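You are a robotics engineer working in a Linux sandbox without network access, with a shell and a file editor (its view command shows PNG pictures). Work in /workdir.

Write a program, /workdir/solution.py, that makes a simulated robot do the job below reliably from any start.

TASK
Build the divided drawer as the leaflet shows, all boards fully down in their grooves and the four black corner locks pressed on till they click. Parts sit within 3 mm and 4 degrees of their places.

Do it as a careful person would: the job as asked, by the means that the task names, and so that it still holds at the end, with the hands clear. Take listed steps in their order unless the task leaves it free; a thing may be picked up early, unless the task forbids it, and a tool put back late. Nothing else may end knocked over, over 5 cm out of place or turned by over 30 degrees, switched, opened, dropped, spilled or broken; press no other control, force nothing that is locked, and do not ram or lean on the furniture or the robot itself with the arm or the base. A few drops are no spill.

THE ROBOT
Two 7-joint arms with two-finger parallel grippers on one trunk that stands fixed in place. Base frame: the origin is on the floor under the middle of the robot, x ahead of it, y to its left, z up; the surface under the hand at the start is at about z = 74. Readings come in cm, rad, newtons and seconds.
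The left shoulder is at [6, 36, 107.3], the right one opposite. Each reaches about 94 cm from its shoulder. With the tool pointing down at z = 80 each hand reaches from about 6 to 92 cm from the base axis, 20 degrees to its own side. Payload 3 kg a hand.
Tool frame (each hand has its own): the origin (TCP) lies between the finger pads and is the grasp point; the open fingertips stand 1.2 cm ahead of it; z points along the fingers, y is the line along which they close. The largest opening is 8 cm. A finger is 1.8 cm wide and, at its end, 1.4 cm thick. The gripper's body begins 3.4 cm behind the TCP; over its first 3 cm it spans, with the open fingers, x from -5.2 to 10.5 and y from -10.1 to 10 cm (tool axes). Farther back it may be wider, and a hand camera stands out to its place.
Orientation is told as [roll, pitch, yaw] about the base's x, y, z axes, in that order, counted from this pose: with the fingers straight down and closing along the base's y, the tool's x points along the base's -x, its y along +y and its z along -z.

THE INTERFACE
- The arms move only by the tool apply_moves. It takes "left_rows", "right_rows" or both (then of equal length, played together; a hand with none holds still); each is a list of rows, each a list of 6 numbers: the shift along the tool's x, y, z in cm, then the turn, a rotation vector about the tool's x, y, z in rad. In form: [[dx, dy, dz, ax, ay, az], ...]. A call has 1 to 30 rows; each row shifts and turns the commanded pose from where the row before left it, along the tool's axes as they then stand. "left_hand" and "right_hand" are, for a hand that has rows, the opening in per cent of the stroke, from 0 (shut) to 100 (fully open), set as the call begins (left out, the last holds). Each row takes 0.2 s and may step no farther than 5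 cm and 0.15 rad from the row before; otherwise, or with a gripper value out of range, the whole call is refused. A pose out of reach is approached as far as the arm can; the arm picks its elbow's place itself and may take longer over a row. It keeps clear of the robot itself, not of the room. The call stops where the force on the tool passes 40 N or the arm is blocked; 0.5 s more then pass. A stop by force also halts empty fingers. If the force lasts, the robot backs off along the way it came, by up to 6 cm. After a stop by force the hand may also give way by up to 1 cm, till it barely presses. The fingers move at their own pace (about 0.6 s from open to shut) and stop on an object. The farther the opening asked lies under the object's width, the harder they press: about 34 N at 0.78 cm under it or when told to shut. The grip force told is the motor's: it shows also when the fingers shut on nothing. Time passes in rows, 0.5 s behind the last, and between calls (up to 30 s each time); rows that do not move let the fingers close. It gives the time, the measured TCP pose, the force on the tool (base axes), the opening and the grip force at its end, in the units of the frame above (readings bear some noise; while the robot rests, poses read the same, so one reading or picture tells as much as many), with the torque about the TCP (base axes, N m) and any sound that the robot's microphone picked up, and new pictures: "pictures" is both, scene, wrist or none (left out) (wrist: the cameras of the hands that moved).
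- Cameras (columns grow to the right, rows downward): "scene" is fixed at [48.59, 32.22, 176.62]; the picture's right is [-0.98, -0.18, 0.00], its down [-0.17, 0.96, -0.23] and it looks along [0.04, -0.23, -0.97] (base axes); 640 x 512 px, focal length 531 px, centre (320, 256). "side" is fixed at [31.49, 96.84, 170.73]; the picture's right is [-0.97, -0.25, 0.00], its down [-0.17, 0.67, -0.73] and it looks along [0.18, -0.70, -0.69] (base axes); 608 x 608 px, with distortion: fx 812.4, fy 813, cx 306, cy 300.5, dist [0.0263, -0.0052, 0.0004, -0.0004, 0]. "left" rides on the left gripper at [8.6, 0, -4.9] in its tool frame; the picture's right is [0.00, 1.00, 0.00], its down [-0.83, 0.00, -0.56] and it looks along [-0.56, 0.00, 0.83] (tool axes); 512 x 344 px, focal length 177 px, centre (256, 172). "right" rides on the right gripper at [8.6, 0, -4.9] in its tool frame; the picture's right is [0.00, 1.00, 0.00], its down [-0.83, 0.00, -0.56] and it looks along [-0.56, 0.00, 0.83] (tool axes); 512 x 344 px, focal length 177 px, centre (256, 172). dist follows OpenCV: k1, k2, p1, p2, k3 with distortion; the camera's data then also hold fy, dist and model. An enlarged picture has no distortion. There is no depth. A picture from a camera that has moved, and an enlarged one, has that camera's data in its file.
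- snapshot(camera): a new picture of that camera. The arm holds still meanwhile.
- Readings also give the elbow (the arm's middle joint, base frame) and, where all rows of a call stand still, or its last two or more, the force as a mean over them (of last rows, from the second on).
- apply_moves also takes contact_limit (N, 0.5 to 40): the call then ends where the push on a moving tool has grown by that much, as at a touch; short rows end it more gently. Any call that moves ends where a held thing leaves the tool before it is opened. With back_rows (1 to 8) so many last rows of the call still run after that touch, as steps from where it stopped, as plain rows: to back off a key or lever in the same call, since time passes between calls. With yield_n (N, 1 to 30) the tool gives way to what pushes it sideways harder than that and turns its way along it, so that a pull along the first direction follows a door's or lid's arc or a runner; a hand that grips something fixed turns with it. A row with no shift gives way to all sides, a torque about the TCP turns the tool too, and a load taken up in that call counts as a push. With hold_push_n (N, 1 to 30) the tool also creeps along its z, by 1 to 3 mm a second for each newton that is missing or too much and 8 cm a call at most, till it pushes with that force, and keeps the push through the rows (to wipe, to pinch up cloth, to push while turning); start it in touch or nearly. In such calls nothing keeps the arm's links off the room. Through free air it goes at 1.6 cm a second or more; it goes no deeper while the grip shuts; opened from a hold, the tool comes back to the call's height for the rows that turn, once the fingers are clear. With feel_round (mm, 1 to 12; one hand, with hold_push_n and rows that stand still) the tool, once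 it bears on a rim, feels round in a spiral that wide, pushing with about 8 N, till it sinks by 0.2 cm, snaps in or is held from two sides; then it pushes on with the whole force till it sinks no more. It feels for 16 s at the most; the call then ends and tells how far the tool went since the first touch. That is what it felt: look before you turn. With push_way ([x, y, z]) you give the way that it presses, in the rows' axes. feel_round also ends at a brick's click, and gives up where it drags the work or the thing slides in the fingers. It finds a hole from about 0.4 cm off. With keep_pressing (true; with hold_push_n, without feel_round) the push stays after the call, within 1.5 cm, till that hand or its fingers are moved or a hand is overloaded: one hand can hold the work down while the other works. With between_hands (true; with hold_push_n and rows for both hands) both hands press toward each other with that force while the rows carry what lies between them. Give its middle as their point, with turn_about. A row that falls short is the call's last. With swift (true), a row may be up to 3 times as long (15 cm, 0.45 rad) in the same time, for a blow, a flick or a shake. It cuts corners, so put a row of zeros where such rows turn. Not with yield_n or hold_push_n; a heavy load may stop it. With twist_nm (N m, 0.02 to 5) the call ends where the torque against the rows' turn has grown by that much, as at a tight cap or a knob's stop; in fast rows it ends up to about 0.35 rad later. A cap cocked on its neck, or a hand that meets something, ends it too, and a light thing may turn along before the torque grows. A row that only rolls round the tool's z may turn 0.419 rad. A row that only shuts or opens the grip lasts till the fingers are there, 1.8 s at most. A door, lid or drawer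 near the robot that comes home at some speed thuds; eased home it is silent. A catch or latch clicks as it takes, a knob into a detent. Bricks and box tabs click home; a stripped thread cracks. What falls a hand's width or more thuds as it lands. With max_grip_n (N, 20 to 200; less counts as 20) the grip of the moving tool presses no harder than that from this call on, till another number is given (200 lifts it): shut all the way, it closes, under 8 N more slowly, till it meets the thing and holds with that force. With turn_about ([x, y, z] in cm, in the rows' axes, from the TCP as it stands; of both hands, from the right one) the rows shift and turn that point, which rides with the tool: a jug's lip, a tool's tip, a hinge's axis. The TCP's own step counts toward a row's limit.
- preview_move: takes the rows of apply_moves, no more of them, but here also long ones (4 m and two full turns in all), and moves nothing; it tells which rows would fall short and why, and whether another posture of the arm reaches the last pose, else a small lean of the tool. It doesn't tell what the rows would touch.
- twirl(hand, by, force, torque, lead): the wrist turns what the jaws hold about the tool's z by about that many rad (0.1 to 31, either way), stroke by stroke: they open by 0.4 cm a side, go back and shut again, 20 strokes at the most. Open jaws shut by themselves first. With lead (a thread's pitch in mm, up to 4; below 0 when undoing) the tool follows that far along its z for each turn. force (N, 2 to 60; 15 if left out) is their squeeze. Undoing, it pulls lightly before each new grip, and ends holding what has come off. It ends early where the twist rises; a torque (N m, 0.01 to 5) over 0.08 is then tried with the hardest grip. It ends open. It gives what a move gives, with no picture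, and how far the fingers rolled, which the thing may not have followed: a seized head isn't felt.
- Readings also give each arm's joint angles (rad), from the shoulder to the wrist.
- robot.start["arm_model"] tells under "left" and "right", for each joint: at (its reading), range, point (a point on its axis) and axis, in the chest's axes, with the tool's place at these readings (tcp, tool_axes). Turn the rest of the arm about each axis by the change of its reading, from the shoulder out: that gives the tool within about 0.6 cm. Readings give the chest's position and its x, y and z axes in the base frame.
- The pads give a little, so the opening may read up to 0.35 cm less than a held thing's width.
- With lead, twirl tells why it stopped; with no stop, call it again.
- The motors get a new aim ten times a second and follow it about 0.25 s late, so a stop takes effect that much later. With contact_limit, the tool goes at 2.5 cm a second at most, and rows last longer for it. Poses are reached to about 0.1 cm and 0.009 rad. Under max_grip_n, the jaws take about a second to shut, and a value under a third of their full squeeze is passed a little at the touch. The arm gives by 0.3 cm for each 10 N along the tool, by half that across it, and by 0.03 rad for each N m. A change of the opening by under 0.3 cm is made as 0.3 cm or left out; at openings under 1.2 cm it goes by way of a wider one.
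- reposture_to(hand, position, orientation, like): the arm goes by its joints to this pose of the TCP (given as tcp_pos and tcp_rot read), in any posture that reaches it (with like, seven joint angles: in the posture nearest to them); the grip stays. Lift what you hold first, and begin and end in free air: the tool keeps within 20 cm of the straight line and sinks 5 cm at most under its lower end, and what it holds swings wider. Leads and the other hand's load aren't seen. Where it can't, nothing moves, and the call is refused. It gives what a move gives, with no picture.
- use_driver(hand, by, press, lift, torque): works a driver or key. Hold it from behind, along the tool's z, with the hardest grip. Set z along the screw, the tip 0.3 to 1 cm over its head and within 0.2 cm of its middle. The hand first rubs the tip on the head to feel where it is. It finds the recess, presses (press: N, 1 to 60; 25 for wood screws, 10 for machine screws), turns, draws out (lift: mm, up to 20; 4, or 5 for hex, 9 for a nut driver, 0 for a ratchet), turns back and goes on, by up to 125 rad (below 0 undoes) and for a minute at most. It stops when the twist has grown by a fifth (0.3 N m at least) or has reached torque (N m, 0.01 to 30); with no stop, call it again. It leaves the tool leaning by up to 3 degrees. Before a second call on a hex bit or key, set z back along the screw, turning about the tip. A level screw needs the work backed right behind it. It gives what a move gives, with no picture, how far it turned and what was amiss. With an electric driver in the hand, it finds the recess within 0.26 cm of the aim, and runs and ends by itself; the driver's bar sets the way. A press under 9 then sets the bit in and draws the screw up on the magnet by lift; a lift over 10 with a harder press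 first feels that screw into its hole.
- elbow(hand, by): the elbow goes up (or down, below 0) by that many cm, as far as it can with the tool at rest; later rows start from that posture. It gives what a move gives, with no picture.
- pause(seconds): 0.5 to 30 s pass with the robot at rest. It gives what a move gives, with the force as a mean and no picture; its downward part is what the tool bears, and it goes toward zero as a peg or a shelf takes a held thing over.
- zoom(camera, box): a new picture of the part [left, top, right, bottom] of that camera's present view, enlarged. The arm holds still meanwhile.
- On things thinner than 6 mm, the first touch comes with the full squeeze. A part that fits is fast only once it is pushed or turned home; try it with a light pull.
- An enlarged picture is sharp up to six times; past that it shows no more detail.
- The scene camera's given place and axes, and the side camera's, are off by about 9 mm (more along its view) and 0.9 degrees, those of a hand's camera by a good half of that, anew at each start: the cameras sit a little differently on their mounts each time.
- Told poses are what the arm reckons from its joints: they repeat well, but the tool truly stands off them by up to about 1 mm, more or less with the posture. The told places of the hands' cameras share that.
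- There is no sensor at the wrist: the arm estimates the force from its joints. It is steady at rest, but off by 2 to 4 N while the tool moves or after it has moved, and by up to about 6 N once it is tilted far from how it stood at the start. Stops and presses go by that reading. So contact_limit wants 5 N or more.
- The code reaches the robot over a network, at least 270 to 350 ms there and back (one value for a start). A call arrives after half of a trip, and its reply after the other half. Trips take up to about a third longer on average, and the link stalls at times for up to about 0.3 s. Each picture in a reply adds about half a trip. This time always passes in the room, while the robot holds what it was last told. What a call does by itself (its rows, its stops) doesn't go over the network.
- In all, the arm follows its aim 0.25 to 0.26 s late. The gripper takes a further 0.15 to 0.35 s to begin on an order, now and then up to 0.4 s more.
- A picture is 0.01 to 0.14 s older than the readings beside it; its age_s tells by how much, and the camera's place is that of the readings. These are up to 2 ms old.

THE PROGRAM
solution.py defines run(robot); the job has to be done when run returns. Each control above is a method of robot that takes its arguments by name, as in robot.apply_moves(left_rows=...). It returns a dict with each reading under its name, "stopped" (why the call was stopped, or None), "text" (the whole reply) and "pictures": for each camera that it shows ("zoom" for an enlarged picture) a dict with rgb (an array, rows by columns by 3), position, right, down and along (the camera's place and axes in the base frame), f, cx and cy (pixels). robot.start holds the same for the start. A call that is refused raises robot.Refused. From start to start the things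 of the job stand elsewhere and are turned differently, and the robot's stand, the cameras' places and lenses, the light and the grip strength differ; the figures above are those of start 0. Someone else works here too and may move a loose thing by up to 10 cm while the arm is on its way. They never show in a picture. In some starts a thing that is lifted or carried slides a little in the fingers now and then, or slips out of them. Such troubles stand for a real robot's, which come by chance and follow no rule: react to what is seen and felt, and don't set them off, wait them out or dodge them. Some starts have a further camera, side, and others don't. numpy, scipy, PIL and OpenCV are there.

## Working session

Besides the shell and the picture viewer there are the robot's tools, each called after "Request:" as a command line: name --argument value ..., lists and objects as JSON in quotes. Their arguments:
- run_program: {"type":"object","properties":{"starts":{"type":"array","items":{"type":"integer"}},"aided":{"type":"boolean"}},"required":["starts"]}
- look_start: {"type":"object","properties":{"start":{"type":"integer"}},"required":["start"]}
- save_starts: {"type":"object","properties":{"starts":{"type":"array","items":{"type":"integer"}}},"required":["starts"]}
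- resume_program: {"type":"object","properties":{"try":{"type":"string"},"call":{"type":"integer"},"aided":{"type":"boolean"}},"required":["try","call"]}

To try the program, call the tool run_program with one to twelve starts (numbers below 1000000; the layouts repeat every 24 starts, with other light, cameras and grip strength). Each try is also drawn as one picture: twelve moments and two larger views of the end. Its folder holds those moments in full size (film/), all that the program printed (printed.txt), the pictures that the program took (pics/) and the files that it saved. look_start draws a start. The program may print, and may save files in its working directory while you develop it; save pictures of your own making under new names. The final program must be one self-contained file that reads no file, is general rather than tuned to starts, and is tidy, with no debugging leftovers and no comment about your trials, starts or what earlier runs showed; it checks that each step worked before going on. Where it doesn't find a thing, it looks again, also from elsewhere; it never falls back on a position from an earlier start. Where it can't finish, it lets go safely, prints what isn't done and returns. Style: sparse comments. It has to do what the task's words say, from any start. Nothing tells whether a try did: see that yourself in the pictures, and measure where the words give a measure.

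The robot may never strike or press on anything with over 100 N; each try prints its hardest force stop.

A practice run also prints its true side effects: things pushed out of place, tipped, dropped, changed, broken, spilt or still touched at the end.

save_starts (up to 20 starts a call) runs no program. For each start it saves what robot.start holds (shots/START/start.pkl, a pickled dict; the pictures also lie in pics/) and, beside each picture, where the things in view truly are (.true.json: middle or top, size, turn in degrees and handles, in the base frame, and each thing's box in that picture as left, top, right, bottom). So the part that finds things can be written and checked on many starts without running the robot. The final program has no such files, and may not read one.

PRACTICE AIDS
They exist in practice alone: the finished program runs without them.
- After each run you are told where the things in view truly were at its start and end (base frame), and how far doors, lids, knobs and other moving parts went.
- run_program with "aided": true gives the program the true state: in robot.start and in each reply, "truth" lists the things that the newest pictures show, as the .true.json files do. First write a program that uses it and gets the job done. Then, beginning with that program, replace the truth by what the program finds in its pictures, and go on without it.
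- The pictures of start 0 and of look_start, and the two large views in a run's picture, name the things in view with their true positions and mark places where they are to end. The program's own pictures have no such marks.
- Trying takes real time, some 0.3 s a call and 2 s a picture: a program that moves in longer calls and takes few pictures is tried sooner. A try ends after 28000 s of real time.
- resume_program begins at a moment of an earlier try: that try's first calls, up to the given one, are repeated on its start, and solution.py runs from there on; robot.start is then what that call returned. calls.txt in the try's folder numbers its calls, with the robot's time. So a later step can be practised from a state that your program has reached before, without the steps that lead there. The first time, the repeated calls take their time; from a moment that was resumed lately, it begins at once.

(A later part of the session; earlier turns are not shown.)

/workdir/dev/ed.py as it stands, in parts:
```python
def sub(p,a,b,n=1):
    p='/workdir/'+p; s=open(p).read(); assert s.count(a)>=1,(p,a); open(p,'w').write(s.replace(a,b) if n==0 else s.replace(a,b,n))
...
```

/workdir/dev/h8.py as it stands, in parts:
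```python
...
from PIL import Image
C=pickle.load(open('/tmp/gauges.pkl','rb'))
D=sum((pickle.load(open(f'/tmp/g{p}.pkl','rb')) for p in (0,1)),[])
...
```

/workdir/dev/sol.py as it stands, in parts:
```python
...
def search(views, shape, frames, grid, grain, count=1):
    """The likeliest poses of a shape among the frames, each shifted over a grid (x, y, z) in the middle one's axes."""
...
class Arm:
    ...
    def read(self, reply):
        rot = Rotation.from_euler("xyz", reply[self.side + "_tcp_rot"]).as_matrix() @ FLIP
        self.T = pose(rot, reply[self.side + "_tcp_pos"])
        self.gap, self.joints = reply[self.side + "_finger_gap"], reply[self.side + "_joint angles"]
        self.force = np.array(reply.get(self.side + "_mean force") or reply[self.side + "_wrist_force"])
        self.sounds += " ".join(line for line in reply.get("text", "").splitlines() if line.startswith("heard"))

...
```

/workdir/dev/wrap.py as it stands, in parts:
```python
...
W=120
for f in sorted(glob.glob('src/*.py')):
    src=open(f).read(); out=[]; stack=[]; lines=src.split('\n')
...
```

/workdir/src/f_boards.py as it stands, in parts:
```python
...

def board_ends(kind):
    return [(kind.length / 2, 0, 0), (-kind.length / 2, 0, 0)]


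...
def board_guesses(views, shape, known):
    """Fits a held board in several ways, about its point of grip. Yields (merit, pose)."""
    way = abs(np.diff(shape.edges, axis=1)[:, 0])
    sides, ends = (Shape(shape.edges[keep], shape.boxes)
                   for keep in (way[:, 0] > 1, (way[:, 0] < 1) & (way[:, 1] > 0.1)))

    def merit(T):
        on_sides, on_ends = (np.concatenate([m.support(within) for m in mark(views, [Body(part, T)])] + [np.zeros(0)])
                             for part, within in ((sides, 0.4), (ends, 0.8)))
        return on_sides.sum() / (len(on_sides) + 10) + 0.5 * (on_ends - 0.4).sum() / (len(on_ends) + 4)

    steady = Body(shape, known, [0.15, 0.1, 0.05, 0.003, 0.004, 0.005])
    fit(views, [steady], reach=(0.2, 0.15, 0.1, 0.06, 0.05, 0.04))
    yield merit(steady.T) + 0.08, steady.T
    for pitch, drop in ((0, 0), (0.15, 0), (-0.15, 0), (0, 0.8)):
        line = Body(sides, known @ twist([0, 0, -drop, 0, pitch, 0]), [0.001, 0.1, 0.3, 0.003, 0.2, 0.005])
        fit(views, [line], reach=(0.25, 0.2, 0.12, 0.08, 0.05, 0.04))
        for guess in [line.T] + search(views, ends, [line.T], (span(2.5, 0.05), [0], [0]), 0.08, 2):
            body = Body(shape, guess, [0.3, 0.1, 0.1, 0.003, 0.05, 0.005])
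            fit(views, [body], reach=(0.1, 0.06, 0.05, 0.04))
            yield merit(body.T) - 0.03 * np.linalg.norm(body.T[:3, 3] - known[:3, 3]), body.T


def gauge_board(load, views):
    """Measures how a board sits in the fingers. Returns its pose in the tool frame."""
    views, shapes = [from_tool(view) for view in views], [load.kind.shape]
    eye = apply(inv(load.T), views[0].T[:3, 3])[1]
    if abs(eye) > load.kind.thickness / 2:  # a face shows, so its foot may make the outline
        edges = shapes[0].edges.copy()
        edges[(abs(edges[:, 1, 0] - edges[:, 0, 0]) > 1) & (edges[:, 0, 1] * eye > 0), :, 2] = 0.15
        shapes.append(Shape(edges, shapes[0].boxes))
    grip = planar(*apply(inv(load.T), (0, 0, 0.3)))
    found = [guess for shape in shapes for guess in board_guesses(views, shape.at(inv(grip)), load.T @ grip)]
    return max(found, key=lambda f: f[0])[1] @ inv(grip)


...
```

```bash
cd /workdir; cat src/b_shapes.py src/d_arm.py
```

```text
# ---------------------------------------------------------------- shapes of the parts

class Shape:
    """Sharp edges, for finding a thing in pictures, and boxes that fill it."""

    def __init__(self, edges=(), boxes=()):
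        self.edges = np.array(edges, float).reshape(-1, 2, 3)
        self.boxes = np.sort(np.array(boxes, float).reshape(-1, 2, 3), axis=1)
        self._samples = self._skin = None

    def __add__(self, other):
        return Shape(np.r_[self.edges, other.edges], np.r_[self.boxes, other.boxes])

    def at(self, T):
        return Shape(apply(T, self.edges), apply(T, self.boxes))

    def samples(self):
        """Points along the edges, their directions and their edges' numbers."""
        if self._samples is None:
            span = self.edges[:, 1] - self.edges[:, 0]
            length = np.linalg.norm(span, axis=1)
            count = np.maximum(1, (length / 0.1).astype(int))
            ids = np.repeat(np.arange(len(count)), count)
            along = np.concatenate([(np.arange(n) + 0.5) / n for n in count])
            inner = (np.minimum(along, 1 - along) * length[ids] > 0.1) | (abs(along - 0.5) < 0.26)
            ids, along = ids[inner], along[inner]
            self._samples = self.edges[ids, 0] + span[ids] * along[:, None], span[ids] / length[ids, None], ids
        return self._samples

    def skin(self):
        """Points all over the boxes' faces."""
        if self._skin is None:
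            faces = []
            for low, high in self.boxes:
                pitch = 0.8 if (high - low).min() < 5 else 1.3
                axes = (np.linspace(a, b, int((b - a) / pitch) + 2) for a, b in zip(low, high))
                grid = np.array(list(itertools.product(*axes)))
                faces.append(grid[((grid == low) | (grid == high)).any(1)])
            self._skin = np.concatenate(faces)
        return self._skin


def outline(corners, z):
    return [[(*a, z), (*b, z)] for a, b in zip(corners, corners[1:] + corners[:1])]


def uprights(corners, z0, z1):
    return [[(*c, z0), (*c, z1)] for c in corners]


def block(x0, x1, y0, y1, z0, z1):
    corners = [(x0, y0), (x1, y0), (x1, y1), (x0, y1)]
    return Shape(outline(corners, z1) + uprights(corners, z0, z1), [[(x0, y0, z0), (x1, y1, z1)]])


def grooved(x0, x1, plain, face, z0, z1, grooves):
    """An upright board along x, with grooves (middle, width, mouth, foot, depth) in its face at y = face."""
    inward = np.sign(plain - face)
    top, lips, boxes, start = [(x0, plain), (x0, face)], [], [], x0
    for middle, width, mouth, foot, depth in sorted(grooves):
        y = face + inward * depth
        top += [(middle - mouth / 2, face), (middle - foot / 2, y), (middle + foot / 2, y), (middle + mouth / 2, face)]
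        lips += [(middle - width / 2, face), (middle + width / 2, face)]
        boxes += [[(start, plain, z0), (middle - width / 2, face, z1)],
                  [(middle - width, plain, z0), (middle + width, y, z1)]]
        start = middle + width / 2
    top += [(x1, face), (x1, plain)]
    boxes.append([(start, plain, z0), (x1, face, z1)])
    ends = [(x0, plain), (x0, face), (x1, face), (x1, plain)]
    return Shape(outline(top, z1) + uprights(lips, z0 + 0.3, z1 - 0.4) + uprights(ends, z0 + 0.3, z1), boxes)


TABLE = 74.0
FLOOR, RIM, STUD_TOP = 0.8, 6.2, 6.9
CROSSINGS, LANES = (-5.6, 0.0, 5.6), (-6.6, 0.0, 6.6)
STUDS = ((11.8, 14.05), (11.8, -14.05), (-10.8, 13.8), (-10.8, -13.8))
LOCK_RADIUS, LOCK_HEIGHT = 1.1, 1.25


def narrow_grooves(places):
    return [(x, 0.7, 0.94, 0.94, 0.4) for x in places]


def base_shape():
    shape = Shape([[(x, -13.2, FLOOR), (x, 13.2, FLOOR)] for x in (-11.2, 13.6)],
                  [[(-11.2, -13.2, 0), (13.6, 13.2, FLOOR)]])
    for s in (-1, 1):
        shape += grooved(-11.2, 13.6, s * 14.4, s * 13.2, 0, RIM,
                         narrow_grooves(CROSSINGS) + [(11.8, 1.3, 1.54, 1.54, 0.4)])
        stops = (-11.2, -5.95, -5.25, -0.35, 0.35, 5.25, 5.95, 11.15, 12.45, 13.6)
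        shape += Shape([[(a, s * 13.2, FLOOR), (b, s * 13.2, FLOOR)] for a, b in zip(stops[::2], stops[1::2])])
        y = s * 13.8
        tail = [(-11.2, y - 0.25), (-12.1, y - 0.55), (-12.1, y + 0.55), (-11.2, y + 0.25)]
        shape += Shape(uprights(tail[1:3], 0.3, RIM - 0.4), [[(-12.1, y - 0.3, 0), (-11.2, y + 0.3, RIM - 0.3)]])
    return shape + Shape(boxes=[[(x - 0.2, y - 0.2, RIM), (x + 0.2, y + 0.2, STUD_TOP)] for x, y in STUDS])


def notched(half, places):
    """The upper half of a divider with notches, and the lower half."""
    upper = Shape(boxes=[[(-half, -0.3, 0), (half, 0.3, 2.3)]])
    stops = [-half] + [x + d for x in places for d in (-0.35, 0.35)] + [half]
    for a, b in zip(stops[::2], stops[1::2]):
        left, right = a + 0.12 * (a > -half), b - 0.12 * (b < half)
        upper += Shape(outline([(left, -0.3), (right, -0.3), (right, 0.3), (left, 0.3)], 4.6)
                       + uprights([(a, -0.3), (b, -0.3), (b, 0.3), (a, 0.3)], 2.3, 4.3),
                       [[(a, -0.3, 0), (b, 0.3, 4.6)]])
    return upper, Shape(block(-half, half, -0.3, 0.3, 2.3, 0).edges)


def foot(length, thickness):
    return Shape(block(-length / 2, length / 2, -thickness / 2, thickness / 2, 0, 0).edges[:4])


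class Kind:
    """A sort of part. Its frame lies at the middle of its foot, with x along it.

    shape has the edges that show while it stands among others, whole has them all.
    """

    def __init__(self, name, size, shape, whole=None, holds=(), reversible=False):
        self.name, self.shape, self.holds, self.reversible = name, shape, holds, reversible
        self.length, self.thickness, self.height = size
        self.whole = whole or shape + foot(self.length, self.thickness)


BASE = base_shape()
FRONT = Kind("front", (31.2, 1.8, 6.2), grooved(
    -15.6, 15.6, 0.9, -0.9, 0, 6.2, narrow_grooves(LANES) + [(x, 0.6, 0.6, 1.25, 0.95) for x in (-13.8, 13.8)])
    + Shape(boxes=[[(-0.9, 0.9, 2.2), (0.9, 2.8, 4.0)]]), holds=(4.9, -3.3, -4.9))
BACK = Kind("back", (27.0, 1.2, 5.4), grooved(-13.5, 13.5, -0.6, 0.6, 0, 5.4, narrow_grooves(LANES)),
            holds=(4.9, -3.3, -4.9))
LONG = Kind("long divider", (27.0, 0.6, 4.6), notched(13.5, LANES)[0], sum(notched(13.5, LANES), Shape()),
            (4.7, -2.8, -4.7), True)
SHORT = Kind("short divider", (23.0, 0.6, 4.6), block(-11.5, 11.5, -0.3, 0.3, 0, 4.6),
             sum(notched(11.5, CROSSINGS), Shape()).at(rolled(np.pi, 2.3)), (3.3, 2.0, -2.8), True)

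SEATS = ([(FRONT, planar(-12.1, 0, 0, np.pi / 2)), (BACK, planar(11.8, 0, FLOOR, np.pi / 2))]
         + [(LONG, planar(x, 0, FLOOR, np.pi / 2)) for x in CROSSINGS] + [(SHORT, planar(0, y, FLOOR)) for y in LANES])

SHELF = 0.5
HOLDERS = ((((FRONT, 5.85), (BACK, 1.15), (LONG, -2.55), (LONG, -5.95)), 10.9, 8.1),
           (((LONG, 5.25), (SHORT, 1.75), (SHORT, -1.75), (SHORT, -5.25)), 9.4, 7.45))


def holder_shape(slots, half_x, half_y):
    shape = block(-half_x, half_x, -half_y, half_y, 0, SHELF)
    stops = [-half_y] + sorted(y + s * (kind.thickness / 2 + 0.05) for kind, y in slots for s in (-1, 1)) + [half_y]
    for s in (-1, 1):
        for a, b in zip(stops[::2], stops[1::2]):
            comb = block(s * (half_x - 1.8), s * half_x, a, b, SHELF, 1.9)
            shape += Shape(comb.edges[:4], comb.boxes)
    return shape


def lock_shape():
    ring = [(LOCK_RADIUS * np.cos(a), LOCK_RADIUS * np.sin(a)) for a in np.arange(16) * np.pi / 8]
    return Shape(outline(ring, LOCK_HEIGHT) + outline(ring, 0.16),
                 [[(-x * 0.97, -y * 0.97, 0), (x * 0.97, y * 0.97, LOCK_HEIGHT)] for x, y in ring[1:4]])


def leaflet_shape():
    corners = [(-9.6, -21, 0.7), (-9.6, 21, 0.7), (5.25, 21, 26.4), (5.25, -21, 26.4)]
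    return Shape(list(zip(corners, corners[1:] + corners[:1])),
                 [[(-9.6 + 0.578 * z, -21, z), (9.6, 21, z + 1.2)] for z in np.arange(0, 26, 1.2)])


PALM = Shape(boxes=[[(-2.1, -10.2, -6.5), (2.1, 10.2, -3.4)], [(-2.8, -10.2, -14.5), (2.8, 10.2, -6.5)],
                    [(-5.2, -1.6, -8.6), (-2.1, 1.6, -4.2)], [(7.4, -1.5, -8.2), (10.6, 1.5, -4.6)],
                    [(2.8, -1.0, -10.3), (7.6, 1.0, -6.8)], [(-4.6, -4.6, -22.0), (4.6, 4.6, -9.5)]])
WRIST = np.array([(5.6 * np.cos(a), y, 5.6 * np.sin(a)) for a in np.arange(24) * np.pi / 12
                  for y in np.arange(-6, 13.5, 1.2)])
TRUNK = Shape(boxes=[[(-150, -150, 50), (150, 150, TABLE)]]
              + [[(6 - a, y - b, 50), (6 + a, y + b, 116)] for y in (-36, 36)
                 for a, b in ((12, 6), (9.5, 9.5), (6, 12))])
LOCK = Kind("corner lock", (2 * LOCK_RADIUS, 2 * LOCK_RADIUS, LOCK_HEIGHT), lock_shape())
LEAFLET = leaflet_shape()


@functools.lru_cache
def fingers(gap, margin=0.0):
    parts = ((0.9, 0, 1.4, -0.9, 1.2), (1.0, 0, 2.1, -2.0, -0.9), (1.1, 0.2, 2.8, -3.4, -2.0))
    boxes = Shape(boxes=[[(-x, s * (gap / 2 + inner), z0), (x, s * (gap / 2 + outer), z1)]
                         for x, inner, outer, z0, z1 in parts for s in (-1, 1)]).boxes
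    return Shape(boxes=boxes + [[-margin], [margin]])


# ---------------------------------------------------------------- the arms

class Lost(Trouble):
    """A part isn't where it should be. T is the pose at which it was last known."""

    def __init__(self, kind, T):
        super().__init__(f"the {kind.name} got lost")
        self.kind, self.T = kind, T


class Stuck(Trouble):
    """A hand, or what it holds, doesn't get to a pose."""


class Arm:
    STROKE = 8.0
    STRETCH, WRIST_BACK, WRIST_OFFSET = 71.9, 20.7, 8.8
    ROLL_RANGE = np.radians(164)

    def __init__(self, robot, side):
        self.robot, self.side = robot, side
        self.sign = 1 if side == "left" else -1
        self.shoulder = np.array(robot.start["chest position"]) + (6, 36 * self.sign, 0)
        self.gate = tool_pose((36, 45 * self.sign, TABLE + 38), 0.4 * self.sign)
        self.rest = tool_pose((12, 69 * self.sign, TABLE + 38), 1.2 * self.sign)
        self.lens, self.parked = Lens(0.6, 0.015), False
        self.load, self.sounds, self.shunned = None, "", []
        self.read(robot.start)
        self.easy_joints = list(self.joints)
        self.eye = View(robot.start["pictures"][side], self.lens)
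        self.eye.told = inv(self.T) @ self.eye.told

    def read(self, reply):
        rot = Rotation.from_euler("xyz", reply[self.side + "_tcp_rot"]).as_matrix() @ FLIP
        self.T = pose(rot, reply[self.side + "_tcp_pos"])
        self.gap, self.joints = reply[self.side + "_finger_gap"], reply[self.side + "_joint angles"]
        self.force = np.array(reply.get(self.side + "_mean force") or reply[self.side + "_wrist_force"])
        self.sounds += " ".join(line for line in reply.get("text", "").splitlines() if line.startswith("heard"))

    def roll(self, T):
        """The middle of the wrist's range of yaw at this place, and the tool's yaw from it."""
        out = T[:3, 3] - self.WRIST_BACK * T[:3, 2] - self.shoulder
        middle = np.arctan2(out[1], out[0]) - self.sign * np.pi / 4
        return middle, wrap(np.arctan2(-T[0, 1], T[1, 1]) - middle)

    def yaw(self, T):
        return sum(self.roll(T))

    def wrist(self, T):
        """The wrist's frame for a pose of the tool, with y along its housing."""
        out = T[:3, 3] - self.WRIST_BACK * T[:3, 2] - self.shoulder
        side = out - (out @ T[:3, 2]) * T[:3, 2]
        side /= np.linalg.norm(side) + 1e-9
        return pose(np.c_[side, self.sign * np.cross(T[:3, 2], side), T[:3, 2]],
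                    self.shoulder + out - self.WRIST_OFFSET * side)

    def room(self, T, skin, bodies):
        """How far the wrist and the points that ride with the tool stay from the bodies, the table and the trunk."""
        return clearance(np.r_[apply(T, skin), apply(self.wrist(T), WRIST)], [*bodies, Body(TRUNK, np.eye(4))])

    def slack(self, T):
        """How many cm the arm has to spare at this pose; the wrist's roll counts a cm for five degrees."""
        out = T[:3, 3] - self.WRIST_BACK * T[:3, 2] - self.shoulder
        along = out @ T[:3, 2]
        stretch = np.hypot(along, np.sqrt(max(out @ out - along ** 2, 0)) - self.WRIST_OFFSET)
        return min(self.STRETCH - stretch, stretch - 20, np.degrees(self.ROLL_RANGE - abs(self.roll(T)[1])) / 5)

    def strain(self, *poses):
        """A cost for poses near the end of the arm's range, or near one that failed."""
        least = min(self.slack(T) for T in poses)
        failures = sum(apart(poses[0], raised(T, poses[0][2, 3] - T[2, 3]), np.eye(3) * 10) < 1.5 for T in self.shunned)
        return np.inf if least < 0.05 else 6 * max(0, 1 - least / 5) ** 2 + 4 * failures

    def between(self, a, b, share):
        yaw_a, yaw_b = self.yaw(a), self.yaw(b)
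        lean_a, lean_b = turn([0, 0, -yaw_a]) @ a[:3, :3], turn([0, 0, -yaw_b]) @ b[:3, :3]
        lean = lean_a @ turn(share * untwist(pose(lean_a.T @ lean_b))[3:])
        return pose(turn([0, 0, yaw_a + share * (yaw_b - yaw_a)]) @ lean, a[:3, 3] + share * (b[:3, 3] - a[:3, 3]))

    def steps(self, poses, step=4.0):
        path = [poses[0]]
        for a, b in zip(poses, poses[1:]):
            angle = 8 * np.linalg.norm(untwist(inv(a) @ self.between(a, b, 1 / 8))[3:])
            count = int(np.ceil(max(apart(a, b, (0, 0, 0)) / step, angle / min(0.13, step / 25), 1) - 1e-6))
            path += [self.between(a, b, (k + 1) / count) for k in range(count)]
        return path

    def rows(self, poses, step):
        path = self.steps([self.T, *poses], step)
        return [untwist(inv(a) @ b).tolist() for a, b in zip(path, path[1:])]

    def reaches(self, *poses):
        reply = self.robot.preview_move(**{self.side + "_rows": self.rows(poses, 10.0)[:30]})
        return self.side + " hand would fall short" not in reply

    def move(self, *poses, opening=None, step=4.0, guard=None, **options):
        """Goes through the poses. Returns why it was stopped, if it was."""
        rows = self.rows(poses, step) + [[0.0] * 6] * (2 if poses else 1)
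        if guard is not None:
            options["contact_limit"] = guard
        if opening is not None:
            options[self.side + "_hand"] = float(np.clip(100 * opening / self.STROKE, 0, 100))
        for first in range(0, len(rows), 30):
            reply = self.robot.apply_moves(**{self.side + "_rows": rows[first:first + 30]}, **options)
            self.read(reply)
            if self.load is not None and self.gap < self.load.kind.thickness - 0.45 - 0.15 * (self.load.kind is LOCK):
                load, self.load = self.load, None
                print(f"The {load.kind.name} slipped out of the {self.side} hand.")
                raise Lost(load.kind, self.T @ load.T)
            if reply["stopped"]:
                return reply["stopped"]
        return None

    def lower(self, by, step, guard=None):
        return self.move(raised(self.T, -by), step=step, guard=guard)

    def twisted(self):
        return abs(self.joints[2]) > 1.2 and self.T[2, 2] < -0.85

    def straighten(self):
        """Brings the elbow back on top, with the tool at the gate or, if need be, farther out."""
        for T in (self.gate, shifted(self.gate, (20, -5 * self.sign, 0)), shifted(self.gate, (10, -5 * self.sign, 15))):
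            self.move(T)
            angles = Rotation.from_matrix(T[:3, :3] @ FLIP).as_euler("xyz")
            try:
                return self.read(self.robot.reposture_to(hand=self.side, position=T[:3, 3].tolist(),
                                                         orientation=angles.tolist(), like=self.easy_joints))
            except self.robot.Refused:
                continue

    def release(self, opening):
        self.load = None
        for _ in range(3):
            if not self.move(opening=opening) and self.gap > opening - 0.3:
                return
            self.lower(-0.2, 0.2)

    def align(self, goal, held, length, tolerance):
        """Brings a thing that rides with the tool to its place in spite of sticky joints, within (along, across)."""
        ends = [(length / 2, 0, 0), (-length / 2, 0, 0)]
        for attempt in range(10):
            miss = abs(apply(inv(goal @ held) @ self.T @ held, ends) - ends).max(0)
            error = (miss / (*tolerance, 0.25)).max()
            if error < 1 + max(0, attempt - 3) / 6:
                break
            self.move(self.between(self.T, goal, 1.0 if miss.max() > 0.3 else 0.7), step=1.5)
        return error

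    def sees(self, T, points):
        """The share of the points that the camera would show, clear of the fingers, with the tool at T."""
        local = apply(inv(T), points)
        return (self.eye.shows(local, 8) & (self.eye.project(local)[0][:, 1] < 0.72 * self.eye.height)).mean()

    def skin(self, opening=None):
        parts = [PALM.skin(), fingers(self.gap if opening is None else opening).skin()]
        return np.concatenate(parts + ([apply(self.load.T, self.load.kind.shape.skin())] if self.load else []))

    def bodies(self, T):
        """The hand and its wrist, as obstacles to the other hand."""
        return [Body(PALM + fingers(self.gap), T), Body(Shape(boxes=[[WRIST.min(0), WRIST.max(0)]]), self.wrist(T))]

    def look(self):
        own = Body(fingers(self.gap, 0.12) + Shape(boxes=[[(-3.0, -10, -9), (3.0, 10, -3.6)]]), self.T)
        held = [Body(self.load.kind.shape, self.T @ self.load.T)] if self.load else []
        return snapshot(self.robot, self.side, self.lens, [own] + held)

    def look_closely(self, points, most):
        view = self.look()
        points = points[view.shows(points, -20)]
        return [view, zoom(self.robot, view, points, most)] if len(points) else [view]


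def from_tool(view):
    """A hand's picture, placed in the frame of its tool."""
    own, moved = view.blockers[0], copy.copy(view)
    moved.told, moved.blockers = inv(own.T) @ view.told, [Body(own.shape, np.eye(4))]
    return moved


class Load:
    """A part in a hand: its kind, its pose in the tool frame, and the tool's pose where it was taken."""

    def __init__(self, kind, T, origin):
        self.kind, self.T, self.origin = kind, T, origin
```

```bash
cd /workdir; cat > dev/k1.py <<'EOF'
import sys, glob, pickle, numpy as np
src = ''.join(open(f).read() for f in sorted(glob.glob('src/*.py')))
old = "((0, 0), (0.15, 0), (-0.15, 0), (0, 0.8))"
assert old in src
def load(s):
    g = {}; exec(s, g); return g
variants = {'cur': src, 'deep': src.replace(old, "((0, 0), (0.15, 0), (-0.15, 0), (0, 0.8), (0, 1.3), (0, 1.8))")}
G = {k: load(v) for k, v in variants.items()}
part = int(sys.argv[1])
for d in sorted(glob.glob('runs/042_*'))[part::2]:
    for e in pickle.load(open(d + '/gauges.pkl', 'rb')):
        out = []
        g = G['cur']; kind = [k for k in (g['FRONT'], g['BACK'], g['LONG'], g['SHORT']) if k.name == e['kind']][0]
        pri = g['apart'](e['prior'], e['true'], g['board_ends'](kind)); res = g['apart'](e['result'], e['true'], g['board_ends'](kind))
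        if pri < 0.6 and res < 0.3: continue
        g = G['deep']; kind = [k for k in (g['FRONT'], g['BACK'], g['LONG'], g['SHORT']) if k.name == e['kind']][0]
        views = []
        for rgb, f, cx, cy, T, boxes, BT in e['views']:
            v = g['View'](dict(rgb=rgb, f=f, cx=cx + .5, cy=cy + .5, right=T[:3, 0], down=T[:3, 1], along=T[:3, 2], position=T[:3, 3]), g['Lens'](1, 1), [g['Body'](g['Shape'](boxes=boxes), BT)])
            views.append(v)
        r = g['gauge_board'](g['Load'](kind, e['prior'], None), views)
        print(d[-3:], e['call'], e['kind'], len(views), 'prior %.2f cur %.2f deep %.2f' % (pri, res, g['apart'](r, e['true'], g['board_ends'](kind))), g['untwist'](g['inv'](e['true']) @ r).round(2), flush=True)
EOF
(python3 dev/k1.py 0 > /tmp/k0.txt 2>&1 &); python3 dev/k1.py 1 > /tmp/k1.txt 2>&1; sleep 20; cat /tmp/k0.txt /tmp/k1.txt
```

```text
141 41 front 2 prior 1.23 cur 0.14 deep 0.13 [ 0.01 -0.09 -0.02  0.    0.    0.  ]
141 43 front 2 prior 1.23 cur 0.14 deep 0.13 [ 0.02 -0.08 -0.02  0.    0.    0.  ]
141 49 front 6 prior 1.23 cur 0.12 deep 0.12 [ 0.02 -0.08 -0.02  0.    0.    0.  ]
141 90 back 2 prior 0.11 cur 0.70 deep 0.70 [ 0.12 -0.05 -0.11  0.   -0.04  0.  ]
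141 94 back 2 prior 0.70 cur 0.70 deep 0.70 [ 0.09 -0.06 -0.11  0.   -0.04  0.  ]
141 100 back 6 prior 0.70 cur 0.71 deep 0.71 [ 0.11 -0.02 -0.13  0.   -0.04  0.  ]
141 105 back 2 prior 0.71 cur 0.69 deep 0.69 [ 0.11 -0.04 -0.11 -0.   -0.04  0.  ]
141 122 long divider 2 prior 1.34 cur 0.66 deep 0.07 [ 0.   -0.02 -0.03  0.    0.    0.  ]
141 124 long divider 2 prior 1.34 cur 0.66 deep 0.06 [ 0.01 -0.02 -0.02  0.    0.    0.  ]
141 130 long divider 6 prior 1.34 cur 0.10 deep 0.10 [-0.04 -0.02  0.02 -0.    0.    0.  ]
141 208 short divider 2 prior 1.90 cur 2.67 deep 0.05 [-0.03 -0.    0.03 -0.   -0.    0.  ]
141 210 short divider 2 prior 1.90 cur 2.63 deep 0.06 [-0.02 -0.    0.02 -0.   -0.    0.  ]
141 216 short divider 6 prior 1.90 cur 1.10 deep 0.15 [ 0.01  0.   -0.04 -0.   -0.01  0.  ]
141 219 short divider 2 prior 1.10 cur 1.09 deep 1.09 [-0.21  0.02  0.53 -0.    0.05  0.  ]
141 225 short divider 6 prior 1.10 cur 1.09 deep 1.09 [-0.23  0.02  0.52 -0.    0.05  0.  ]
141 231 short divider 2 prior 1.09 cur 1.09 deep 1.09 [-0.26 -0.01  0.51 -0.    0.05  0.  ]
141 248 short divider 2 prior 1.33 cur 0.82 deep 0.17 [ 0.01  0.06  0.01  0.   -0.01  0.01]
141 250 short divider 2 prior 1.33 cur 0.81 deep 0.16 [ 0.01  0.06  0.03  0.   -0.01  0.01]
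141 256 short divider 6 prior 1.33 cur 0.28 deep 0.19 [ 0.02  0.06  0.01  0.   -0.01  0.01]
141 287 short divider 2 prior 0.80 cur 0.23 deep 0.23 [ 0.04  0.05 -0.08 -0.   -0.01  0.  ]
141 289 short divider 2 prior 0.80 cur 0.24 deep 0.24 [ 0.04  0.05 -0.08 -0.   -0.01  0.  ]
141 295 short divider 6 prior 0.80 cur 0.17 deep 0.17 [ 0.03  0.02 -0.03 -0.   -0.01  0.  ]
143 41 front 2 prior 1.77 cur 0.13 deep 0.11 [-0.01 -0.07 -0.04 -0.    0.   -0.  ]
143 43 front 2 prior 1.77 cur 0.16 deep 0.11 [-0.01 -0.07 -0.03 -0.    0.   -0.  ]
143 49 front 6 prior 1.77 cur 0.18 deep 0.18 [-0.05 -0.04  0.09 -0.    0.01 -0.  ]
143 82 back 2 prior 1.66 cur 0.22 deep 0.15 [-0.01 -0.1   0.04 -0.    0.01  0.  ]
143 84 back 2 prior 1.66 cur 0.22 deep 0.17 [-0.02 -0.1   0.05 -0.    0.01  0.  ]
143 90 back 6 prior 1.66 cur 0.13 deep 0.13 [ 0.02 -0.11  0.01 -0.    0.    0.  ]
143 143 long divider 2 prior 1.55 cur 0.87 deep 0.17 [ 0.03 -0.12 -0.   -0.    0.01  0.  ]
143 145 long divider 2 prior 1.55 cur 0.35 deep 0.16 [ 0.05 -0.12  0.06 -0.   -0.    0.  ]
143 151 long divider 6 prior 1.55 cur 0.26 deep 0.18 [-0.01 -0.1  -0.04 -0.    0.01  0.  ]
143 189 long divider 2 prior 1.23 cur 0.19 deep 0.19 [-0.01  0.07  0.04  0.    0.01 -0.01]
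143 191 long divider 2 prior 1.23 cur 0.20 deep 0.12 [ 0.03  0.05 -0.03  0.   -0.   -0.  ]
143 197 long divider 6 prior 1.23 cur 0.10 deep 0.13 [ 0.03  0.04 -0.04 -0.   -0.   -0.  ]
143 228 short divider 2 prior 1.85 cur 2.71 deep 0.45 [-0.07  0.07  0.39 -0.    0.   -0.  ]
143 230 short divider 2 prior 1.85 cur 2.72 deep 0.40 [-0.06  0.07  0.36 -0.    0.   -0.  ]
143 236 short divider 6 prior 1.85 cur 4.57 deep 0.25 [-0.03  0.05  0.24 -0.   -0.   -0.  ]
143 240 short divider 2 prior 4.57 cur 1.69 deep 0.14 [-0.01 -0.04  0.11 -0.    0.   -0.  ]
143 246 short divider 6 prior 4.57 cur 0.52 deep 0.17 [ 0.01 -0.04  0.14 -0.    0.   -0.  ]
143 253 short divider 2 prior 0.52 cur 0.51 deep 0.51 [-0.06 -0.01  0.38 -0.01  0.01 -0.01]
143 256 short divider 2 prior 0.51 cur 0.51 deep 0.51 [-0.06 -0.04  0.37 -0.01  0.01 -0.  ]
143 333 short divider 2 prior 1.21 cur 0.12 deep 0.22 [-0.06  0.04 -0.18 -0.   -0.   -0.  ]
143 335 short divider 2 prior 1.21 cur 0.11 deep 0.20 [-0.06  0.04 -0.18 -0.    0.   -0.  ]
143 341 short divider 6 prior 1.21 cur 0.21 deep 0.33 [-0.06  0.03 -0.29 -0.   -0.   -0.  ]
142 39 front 2 prior 2.03 cur 2.57 deep 0.14 [-0.01  0.14 -0.01  0.    0.    0.  ]
142 41 front 2 prior 2.03 cur 2.74 deep 0.14 [-0.01  0.14 -0.    0.    0.    0.  ]
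142 47 front 6 prior 2.03 cur 0.14 deep 0.14 [-0.02  0.13  0.01  0.    0.   -0.  ]
142 147 long divider 2 prior 1.29 cur 0.59 deep 0.06 [-0.03 -0.01 -0.02  0.    0.   -0.  ]
142 149 long divider 2 prior 1.29 cur 0.61 deep 0.07 [-0.03 -0.01 -0.03  0.    0.   -0.  ]
142 155 long divider 6 prior 1.29 cur 0.57 deep 0.07 [-0.02 -0.   -0.05 -0.    0.   -0.  ]
142 158 long divider 2 prior 0.57 cur 0.56 deep 0.56 [ 0.04 -0.    0.2  -0.   -0.03 -0.  ]
142 164 long divider 6 prior 0.57 cur 0.55 deep 0.55 [ 0.06  0.    0.19  0.   -0.03 -0.  ]
142 170 long divider 2 prior 0.55 cur 0.55 deep 0.55 [ 0.08 -0.01  0.18  0.   -0.03 -0.  ]
142 190 long divider 2 prior 1.34 cur 1.47 deep 0.04 [ 0.   -0.    0.02  0.   -0.    0.  ]
142 192 long divider 2 prior 1.34 cur 1.35 deep 0.05 [ 0.01 -0.    0.02  0.   -0.    0.  ]
142 198 long divider 6 prior 1.34 cur 0.60 deep 0.03 [ 0.   -0.01  0.02  0.   -0.    0.  ]
142 207 long divider 6 prior 0.60 cur 0.62 deep 0.62 [ 0.01  0.06  0.23  0.   -0.03  0.  ]
142 212 long divider 2 prior 0.62 cur 0.62 deep 0.62 [ 0.03  0.04  0.24  0.   -0.03  0.  ]
142 256 short divider 2 prior 1.19 cur 0.79 deep 0.79 [ 0.06  0.03  0.37  0.   -0.04 -0.  ]
142 258 short divider 2 prior 1.19 cur 0.58 deep 0.35 [-0.15  0.04 -0.1  -0.    0.02 -0.  ]
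142 264 short divider 6 prior 1.19 cur 0.42 deep 0.42 [ 0.    0.03  0.24 -0.   -0.02 -0.  ]
142 267 short divider 2 prior 0.42 cur 0.42 deep 0.42 [-0.    0.03  0.24 -0.   -0.02 -0.  ]
142 273 short divider 6 prior 0.42 cur 0.41 deep 0.41 [ 0.01  0.01  0.23  0.   -0.02 -0.  ]
142 278 short divider 2 prior 0.41 cur 0.42 deep 0.42 [ 0.02 -0.01  0.23  0.   -0.02 -0.  ]
142 295 short divider 2 prior 1.01 cur 0.20 deep 0.20 [-0.03 -0.03  0.12  0.   -0.01 -0.  ]
142 297 short divider 2 prior 1.01 cur 0.19 deep 0.19 [-0.03 -0.03  0.12  0.   -0.   -0.  ]
142 303 short divider 6 prior 1.01 cur 0.14 deep 0.14 [-0.01 -0.04  0.08 -0.   -0.   -0.  ]
142 336 short divider 2 prior 0.97 cur 0.28 deep 0.28 [ 0.06 -0.04  0.14  0.   -0.01 -0.  ]
142 338 short divider 2 prior 0.97 cur 0.18 deep 0.18 [ 0.03 -0.04  0.09  0.   -0.01 -0.  ]
142 344 short divider 6 prior 0.97 cur 0.07 deep 0.07 [ 0.02 -0.03  0.05 -0.    0.   -0.  ]
144 38 front 2 prior 0.14 cur 0.82 deep 0.82 [-0.15  0.11  0.17  0.    0.04  0.  ]
144 42 front 2 prior 0.82 cur 0.82 deep 0.82 [-0.14  0.11  0.19  0.    0.04 -0.  ]
144 48 front 6 prior 0.82 cur 0.81 deep 0.81 [-0.15  0.11  0.17  0.    0.04 -0.  ]
144 56 front 2 prior 0.81 cur 0.80 deep 0.80 [-0.14  0.12  0.17  0.    0.04 -0.  ]
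144 73 back 2 prior 1.56 cur 0.71 deep 0.11 [ 0.03  0.05  0.01 -0.   -0.01  0.  ]
144 75 back 2 prior 1.56 cur 0.58 deep 0.11 [ 0.04  0.05 -0.   -0.   -0.01  0.  ]
144 81 back 6 prior 1.56 cur 0.12 deep 0.09 [ 0.01  0.06 -0.02 -0.   -0.    0.  ]
144 203 short divider 2 prior 1.83 cur 2.26 deep 0.71 [ 0.14  0.11 -0.19 -0.   -0.04 -0.  ]
144 205 short divider 2 prior 1.83 cur 2.30 deep 0.68 [ 0.13  0.11 -0.18 -0.   -0.04 -0.  ]
144 211 short divider 6 prior 1.83 cur 1.98 deep 0.44 [ 0.08  0.09 -0.09 -0.   -0.03 -0.  ]
144 214 short divider 2 prior 1.98 cur 0.60 deep 0.60 [ 0.09  0.1  -0.13 -0.   -0.04 -0.  ]
144 220 short divider 6 prior 1.98 cur 1.98 deep 1.98 [-0.39  0.11  1.    0.    0.08 -0.  ]
144 225 short divider 2 prior 1.98 cur 1.35 deep 1.35 [ 0.37  0.06 -0.22 -0.   -0.09 -0.  ]
144 229 short divider 2 prior 1.35 cur 1.34 deep 1.34 [ 0.32  0.1  -0.22 -0.   -0.09  0.  ]
144 235 short divider 6 prior 1.35 cur 1.34 deep 1.34 [ 0.33  0.11 -0.21 -0.   -0.09  0.  ]
144 240 short divider 2 prior 1.34 cur 1.34 deep 1.34 [ 0.34  0.1  -0.21 -0.   -0.09  0.  ]
144 257 short divider 2 prior 1.11 cur 0.33 deep 0.70 [ 0.16  0.02 -0.3  -0.   -0.03 -0.  ]
144 259 short divider 2 prior 1.11 cur 0.35 deep 0.35 [-0.07  0.01  0.14 -0.    0.02 -0.  ]
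144 265 short divider 6 prior 1.11 cur 0.28 deep 0.28 [-0.06  0.03  0.11 -0.    0.01 -0.  ]
```

```bash
cd /workdir; sed -e 's/if pri < 0.6 and res < 0.3: continue/if not (pri < 0.6 and res < 0.3): continue/' dev/k1.py > dev/k2.py; (python3 dev/k2.py 0 > /tmp/k0.txt 2>&1 &); time python3 dev/k2.py 1 > /tmp/k1.txt 2>&1; sleep 25; cat /tmp/k0.txt /tmp/k1.txt | wc -l; cat /tmp/k0.txt /tmp/k1.txt | python3 -c "
import sys,re
for l in sys.stdin:
    m=re.search(r'cur ([\d.]+) deep ([\d.]+)',l)
    if not m or abs(float(m[1])-float(m[2]))>0.03: print(l.strip())
"
```

```text
85
real	0m58.659s
user	0m56.868s
sys	0m1.290s
```

```bash
cd /workdir; python3 - <<'EOF'
exec(open('dev/ed.py').read())
sub('src/f_boards.py', "((0, 0), (0.15, 0), (-0.15, 0), (0, 0.8))", "((0, 0), (0.15, 0), (-0.15, 0), (0, 0.8), (0, 1.3), (0, 1.8))")
EOF
cat src/e_bench.py
```

```text
# ---------------------------------------------------------------- the work place

class Stand:
    """The drawer or a holder, with the parts in it as (kind, pose in its frame)."""

    def __init__(self, name, bare, parts=()):
        self.name, self.bare, self.parts = name, bare, list(parts)
        self.T = self.home = self.sigma = None
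        self.shape = self.without(None)

    def without(self, part):
        return sum((p[0].shape.at(p[1]) for p in self.parts if p is not part), self.bare)

    def add(self, kind, T):
        self.parts.append((kind, T))
        self.shape = self.without(None)

    def remove(self, part):
        self.parts = [p for p in self.parts if p is not part]
        self.shape = self.without(None)

    def level(self):
        return levelled(self.T, self.T[2, 3])


def corners(body):
    boxes = body.shape.boxes
    return apply(body.T, list(itertools.product(*zip(boxes[:, 0].min(0), boxes[:, 1].max(0)))))


class Bench:
    def __init__(self, robot):
        self.robot = robot
        self.arms = [Arm(robot, "left"), Arm(robot, "right")]
        self.lens = Lens(1.0, 0.02)
        self.drawer = Stand("drawer", BASE)
        self.holders = [Stand("holder", holder_shape(*h), [(kind, planar(0, y, SHELF)) for kind, y in h[0]])
                        for h in HOLDERS]
        self.leaflets, self.fallen, self.locks, self.misses = [], [], [], []
        self.table_colour = None

    def stands(self, but=None):
        return [s for s in [self.drawer, *self.holders] if s.T is not None and s is not but]

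    def things(self, but=None):
        return self.stands(but) + self.leaflets + [part for part in self.fallen + self.locks if part is not but]

    # moving about

    def cruise(self):
        """The height over which the hands are clear of all parts."""
        return max([TABLE + STUD_TOP] + [corners(board)[:, 2].max() for board in self.fallen]) + 1.6

    def route(self, arm, start, goal, skin):
        """A way over the parts and round the leaflets, with the room that it leaves."""
        a, b = (raised(T, max(0, self.cruise() - apply(T, skin)[:, 2].min())) for T in (start, goal))
        middle = arm.between(a, b, 0.5)
        dip = max(0, self.cruise() - apply(middle, skin)[:, 2].min())
        a, b = raised(a, dip), raised(b, dip)
        inward = (arm.shoulder - middle[:3, 3]) * (1, 1, 0)
        tall = self.leaflets + [body for other in self.arms if other is not arm and other.load
                                for body in other.bodies(other.T)]

        def room(poses):
            return min(min(arm.slack(T), arm.room(T, skin, tall)) for T in poses)

        wanted, best = min(2.0, room([a, b]) - 0.2), None
        for pull, rise in ((0, 0), (6, 0), (12, 0), (18, 0), (12, 12)):
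            back = pull * unit(inward) + rise * UP
            way = [a, *(shifted(arm.between(a, b, share), back) for share in (0.2, 0.8) if pull), b]
            left = room(arm.steps(way, 3.0))
            if best is None or left > best[0]:
                best = left, way + [goal]
            if left >= wanted:
                break
        return best

    def travel(self, arm, goal, opening=None):
        for attempt in range(3):
            self.use(arm)
            way = self.route(arm, arm.T, goal, arm.skin())[1]
            stopped = arm.move(*way, opening=opening, step=3.0 if arm.load else 4.0)
            if apart(arm.T, goal, np.eye(3) * 10) < 0.8 and (attempt or arm.load or not arm.twisted()):
                return
            if stopped:
                arm.lower(-3, 1.0)
            elif arm.load and arm.twisted():
                self.straighten(arm)
        arm.shunned.append(goal)
        raise Stuck(f"the {arm.side} hand doesn't get to its place")

    def park(self, arm):
        if not arm.parked:
            way = self.route(arm, arm.T, arm.gate, arm.skin())[1]
            arm.move(raised(way[0], 3), *way[1:], arm.rest)
            arm.parked = True

    def use(self, arm):
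        """Gives this arm the room to work in."""
        for other in self.arms:
            if other is not arm:
                self.park(other)
        self.wake(arm)

    def wake(self, arm):
        if arm.parked or arm.twisted() and not arm.load:
            self.straighten(arm)

    def straighten(self, arm):
        if not arm.parked:
            arm.move(*self.route(arm, arm.T, arm.gate, arm.skin())[1])
        arm.parked = False
        arm.straighten()

    def vantages(self, arm, points, heights, tilts):
        """Tool poses from which the camera shows the points, as (cost, pose), the best first."""
        centre, found = np.mean(points, axis=0), []
        inward = (arm.shoulder - centre) * (1, 1, 0)
        for yaw, tilt, height, pull in itertools.product(np.arange(18) * np.pi / 9, tilts, heights, range(0, 41, 5)):
            eye = tool_pose((0, 0, 0), yaw, tilt) @ arm.eye.T
            ray = eye[:3, :3] @ (0, -0.3, 1)
            T = tool_pose(centre + ray * height / ray[2] - eye[:3, 3] + pull * unit(inward), yaw, tilt)
            cost = arm.strain(T) + 0.06 * pull + 8 * (1 - arm.sees(T, points))
            if cost < 9:
                found.append((cost, T))
        return sorted(found, key=lambda f: f[0])

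    def first_free(self, arm, choices):
        skin = arm.skin()
        for _, T in choices:
            if apply(T, skin)[:, 2].min() > self.cruise() and arm.room(T, skin, self.leaflets) > 2.5:
                return T
        return None

    def aside(self, arm, T, offsets):
        """The easiest free pose beside T along the tool's y, far rather than near, or T itself."""
        choices = [(arm.strain(T @ planar(0, y)) - 0.2 * abs(y), T @ planar(0, y)) for y in offsets]
        found = self.first_free(arm, sorted((c for c in choices if np.isfinite(c[0])), key=lambda c: c[0]))
        return T if found is None else found

    def viewpoint(self, arm, eye, points):
        """A pose that brings the camera as near to eye as the arm can and shows the points, or None."""
        inward, choices = (arm.shoulder - eye) * (1, 1, 0), []
        for yaw, tilt, pull in itertools.product(np.arange(18) * np.pi / 9, (0.1, 0.45), range(0, 25, 4)):
            T = tool_pose(eye + pull * unit(inward), yaw, tilt)
            T = shifted(T, T[:3, 3] - (T @ arm.eye.T)[:3, 3])
            cost = arm.strain(T) + 0.25 * pull + 8 * (1 - arm.sees(T, points)) + 0.3 * abs(arm.yaw(T) - arm.yaw(arm.T))
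            if cost < 11:
                choices.append((cost, T))
        return self.first_free(arm, sorted(choices, key=lambda c: c[0]))

    def lookout(self, arm, points, height, yaw, screens=()):
        """A pose near this yaw from which the camera shows the points past the screens, or None."""
        choices = [(cost + 0.2 * abs(arm.yaw(T) - yaw), T)
                   for cost, T in self.vantages(arm, points, [height], (0.1, 0.45))
                   if not hidden(points, (T @ arm.eye.T)[:3, 3], screens).any()]
        return self.first_free(arm, sorted(choices, key=lambda f: f[0]))

    def overlook(self, arm, points, height=40):
        """A picture of the points from well above, or None if this hand can't get one."""
        T = self.lookout(arm, points, height, arm.yaw(arm.T))
        if T is None:
            return None
        self.travel(arm, T)
        return arm.look()

    def nearest_arms(self, point):
        return sorted(self.arms, key=lambda arm: np.linalg.norm(arm.shoulder - point))

    def clear_scene(self):
        for arm in self.arms:
            self.park(arm)
        return snapshot(self.robot, "scene", self.lens)

    # finding the parts

    def ready(self, arm):
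        """Learns how a hand's camera sits, by looking at the drawer from several sides."""
        self.use(arm)
        if arm.lens.quality:
            return []
        for _ in range(2):
            views, points = [], corners(self.drawer)
            for k, quarter in enumerate((0, 1, -1, -2) if arm.sign < 0 else (-1, -2, 0, 1)):
                choices = self.vantages(arm, points, ((30,), (22,))[k % 2], ((0.0, 0.2), (0.35,))[k // 2])
                offs = [abs(arm.roll(T)[1] - (quarter + 0.5) * 1.4) for _, T in choices]
                T = self.first_free(arm, [choice for choice, off in zip(choices, offs) if off < 0.6])
                if T is not None:
                    self.travel(arm, T)
                    views.append(arm.look())
            if len(views) < 2:
                raise Trouble(f"the {arm.side} hand can't look at the drawer")
            arm.lens.T = np.eye(4)
            found = [f for view in views
                     for f in locate([view], self.drawer.shape, self.drawer.T, (11, 11), 0.3, depth=1.2, count=2)]
            guesses = [levelled(max(found, key=lambda f: f[0])[1], TABLE)]
            if not self.drawer.parts:
                guesses.append(guesses[0] @ planar(2.4, 0, 0, np.pi))
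            results = []
            for guess in guesses:
                arm.lens.T, body = np.eye(4), Body(self.drawer.shape, guess, [3, 3, 0.1, 0.002, 0.002, 0.1])
                results.append((calibrate(views, body, arm.lens), arm.lens.T, body.T))
            quality, arm.lens.T, T = max(results, key=lambda r: r[0])
            singly = [home_in([view], self.drawer.shape, T)[0] for view in views]
            if quality > 0.4 and quality > 0.9 * np.mean(singly):
                arm.lens.quality, self.drawer.T = quality, T
                return views
            arm.lens.T = np.eye(4)
            self.find(self.drawer)
        raise Trouble(f"the {arm.side} camera doesn't show the drawer clearly")

    def wide_views(self):
        """Pictures of the whole table, first by the fixed camera, then by the hands."""
        yield self.clear_scene()
        for arm in self.arms:
            for x, y in ((58, 10), (55, 45)):
                view = self.overlook(arm, np.array([[x, arm.sign * y, TABLE]]), 48)
                if view is not None:
                    yield view

    def find(self, stand, views=()):
        """Looks for a stand all over the table."""
        others, best = self.stands(stand), (0.45, None)
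        for seen in itertools.chain([views] if views else [], ([view] for view in self.wide_views())):
            rough = not all(view.lens.quality for view in seen)
            for view in seen[:3]:
                found = locate([view], stand.shape, planar(62, 0, TABLE), (38, 78), np.pi, others, 3.0 * rough, 6)
                if not rough:
                    found = [home_in(seen, stand.shape, T @ planar(0, 0, 0, a), others) for _, T in found[:2]
                             for a in (0, np.pi)]
                best = max([best, *found], key=lambda f: f[0])
                if best[1] is not None and best[0] > 0.88 * np.mean([v.lens.quality or 0.5 for v in seen]):
                    stand.T = levelled(best[1], TABLE)
                    return
        if best[1] is None:
            raise Trouble(f"the {stand.name} isn't to be seen")
        stand.T = levelled(best[1], TABLE)

    def find_leaflets(self, views):
        """Finds the stands with white sheets that face the robot."""
        self.leaflets, others = [], self.stands()
        guesses = [T for view in views for _, T in locate([view], LEAFLET, planar(80, 0, TABLE), (40, 80), 1.3, others)]
        for score, T in sorted((home_in(views, LEAFLET, T, others) for T in guesses), key=lambda f: -f[0]):
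            sheet = apply(T, [(-9.6 + 0.578 * z, y, z + 0.7) for z in range(2, 25, 3) for y in range(-19, 20, 3)])
            colours = np.concatenate([v.sample(v.project(sheet[v.shows(sheet)])[0], v.rgb) / self.table(v)
                                      for v in views if v.shows(sheet).any()] or [np.zeros((1, 3))])
            room = min(clearance(apply(other.T, other.shape.skin()), [Body(LEAFLET, T)])
                       for other in others + self.leaflets)
            new = all(apart(T, other.T, (0, 0, 0)) > 15 for other in self.leaflets)
            if score > 0.35 and (colours.min(1) > 1.1).mean() > 0.35 and room > -0.3 and new:
                self.leaflets.append(Body(LEAFLET, T))

    def table(self, view):
        """The table's colour in a picture, taken round the drawer."""
        spots = apply(self.drawer.T, [(x, y, 0) for x in (-20, -18, -16, 15.5, 17) for y in range(-36, 30, 3)])
        spots = spots[view.shows(spots)]
        spots = spots[~hidden(spots, view.T[:3, 3], self.things() + view.blockers)]
        if len(spots) > 10:
            self.table_colour = np.median(view.sample(view.project(spots)[0], view.rgb), axis=0) + 1.0
        return np.full(3, 140.0) if self.table_colour is None else self.table_colour

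    def survey(self):
        for arm in self.arms:
            arm.move(shifted(arm.T, (-8, 0, max(0, TABLE + 38 - arm.T[2, 3]))))
        scene = self.clear_scene()
        self.find(self.drawer, [scene])
        self.find_leaflets([scene])
        views = self.ready(self.nearest_arms(self.drawer.T[:3, 3])[0])
        self.drawer.home = self.drawer.level()
        quality = calibrate([scene], Body(BASE, self.drawer.T), self.lens)
        if quality > 0.35:
            self.lens.quality = quality
            views.insert(0, scene)
        for holder in self.holders:
            self.find(holder, views)
        fit([scene], [Body(s.shape, s.T) for s in self.stands()], lenses=[self.lens], reach=(0.6, 0.4, 0.3, 0.2))
        self.find_leaflets(views)

    def track(self, arm, stand, views):
        """Updates a stand's place from a hand's pictures, or looks for it anew. Tells whether it was where known."""
        others, known = self.stands(stand), stand.T
        score, T = home_in(views, stand.shape, known, others, within=0.6)
        if score < 0.9 * arm.lens.quality:
            for _, guess in locate(views[:1], stand.shape, known, (11, 11), 0.5, others, count=3)[:2]:
                other = home_in(views, stand.shape, guess, others, within=0.6)
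                if other[0] > score + 0.04:
                    score, T = other
        if score > 0.6 * arm.lens.quality and apart(T, known, [(10, 0, 0), (-10, 0, 0)]) < 1.0:
            stand.T = T
            return True
        view = self.overlook(arm, corners(stand), 34)
        found = locate([view], stand.shape, known, (14, 14), 0.8, others) if view else []
        if found and found[0][0] > 0.8 * arm.lens.quality:
            stand.T = found[0][1]
        else:
            self.find(stand)
        if apart(stand.T, known, (0, 0, 0)) > 1.5:
            stand.home = stand.level()
        return False
```

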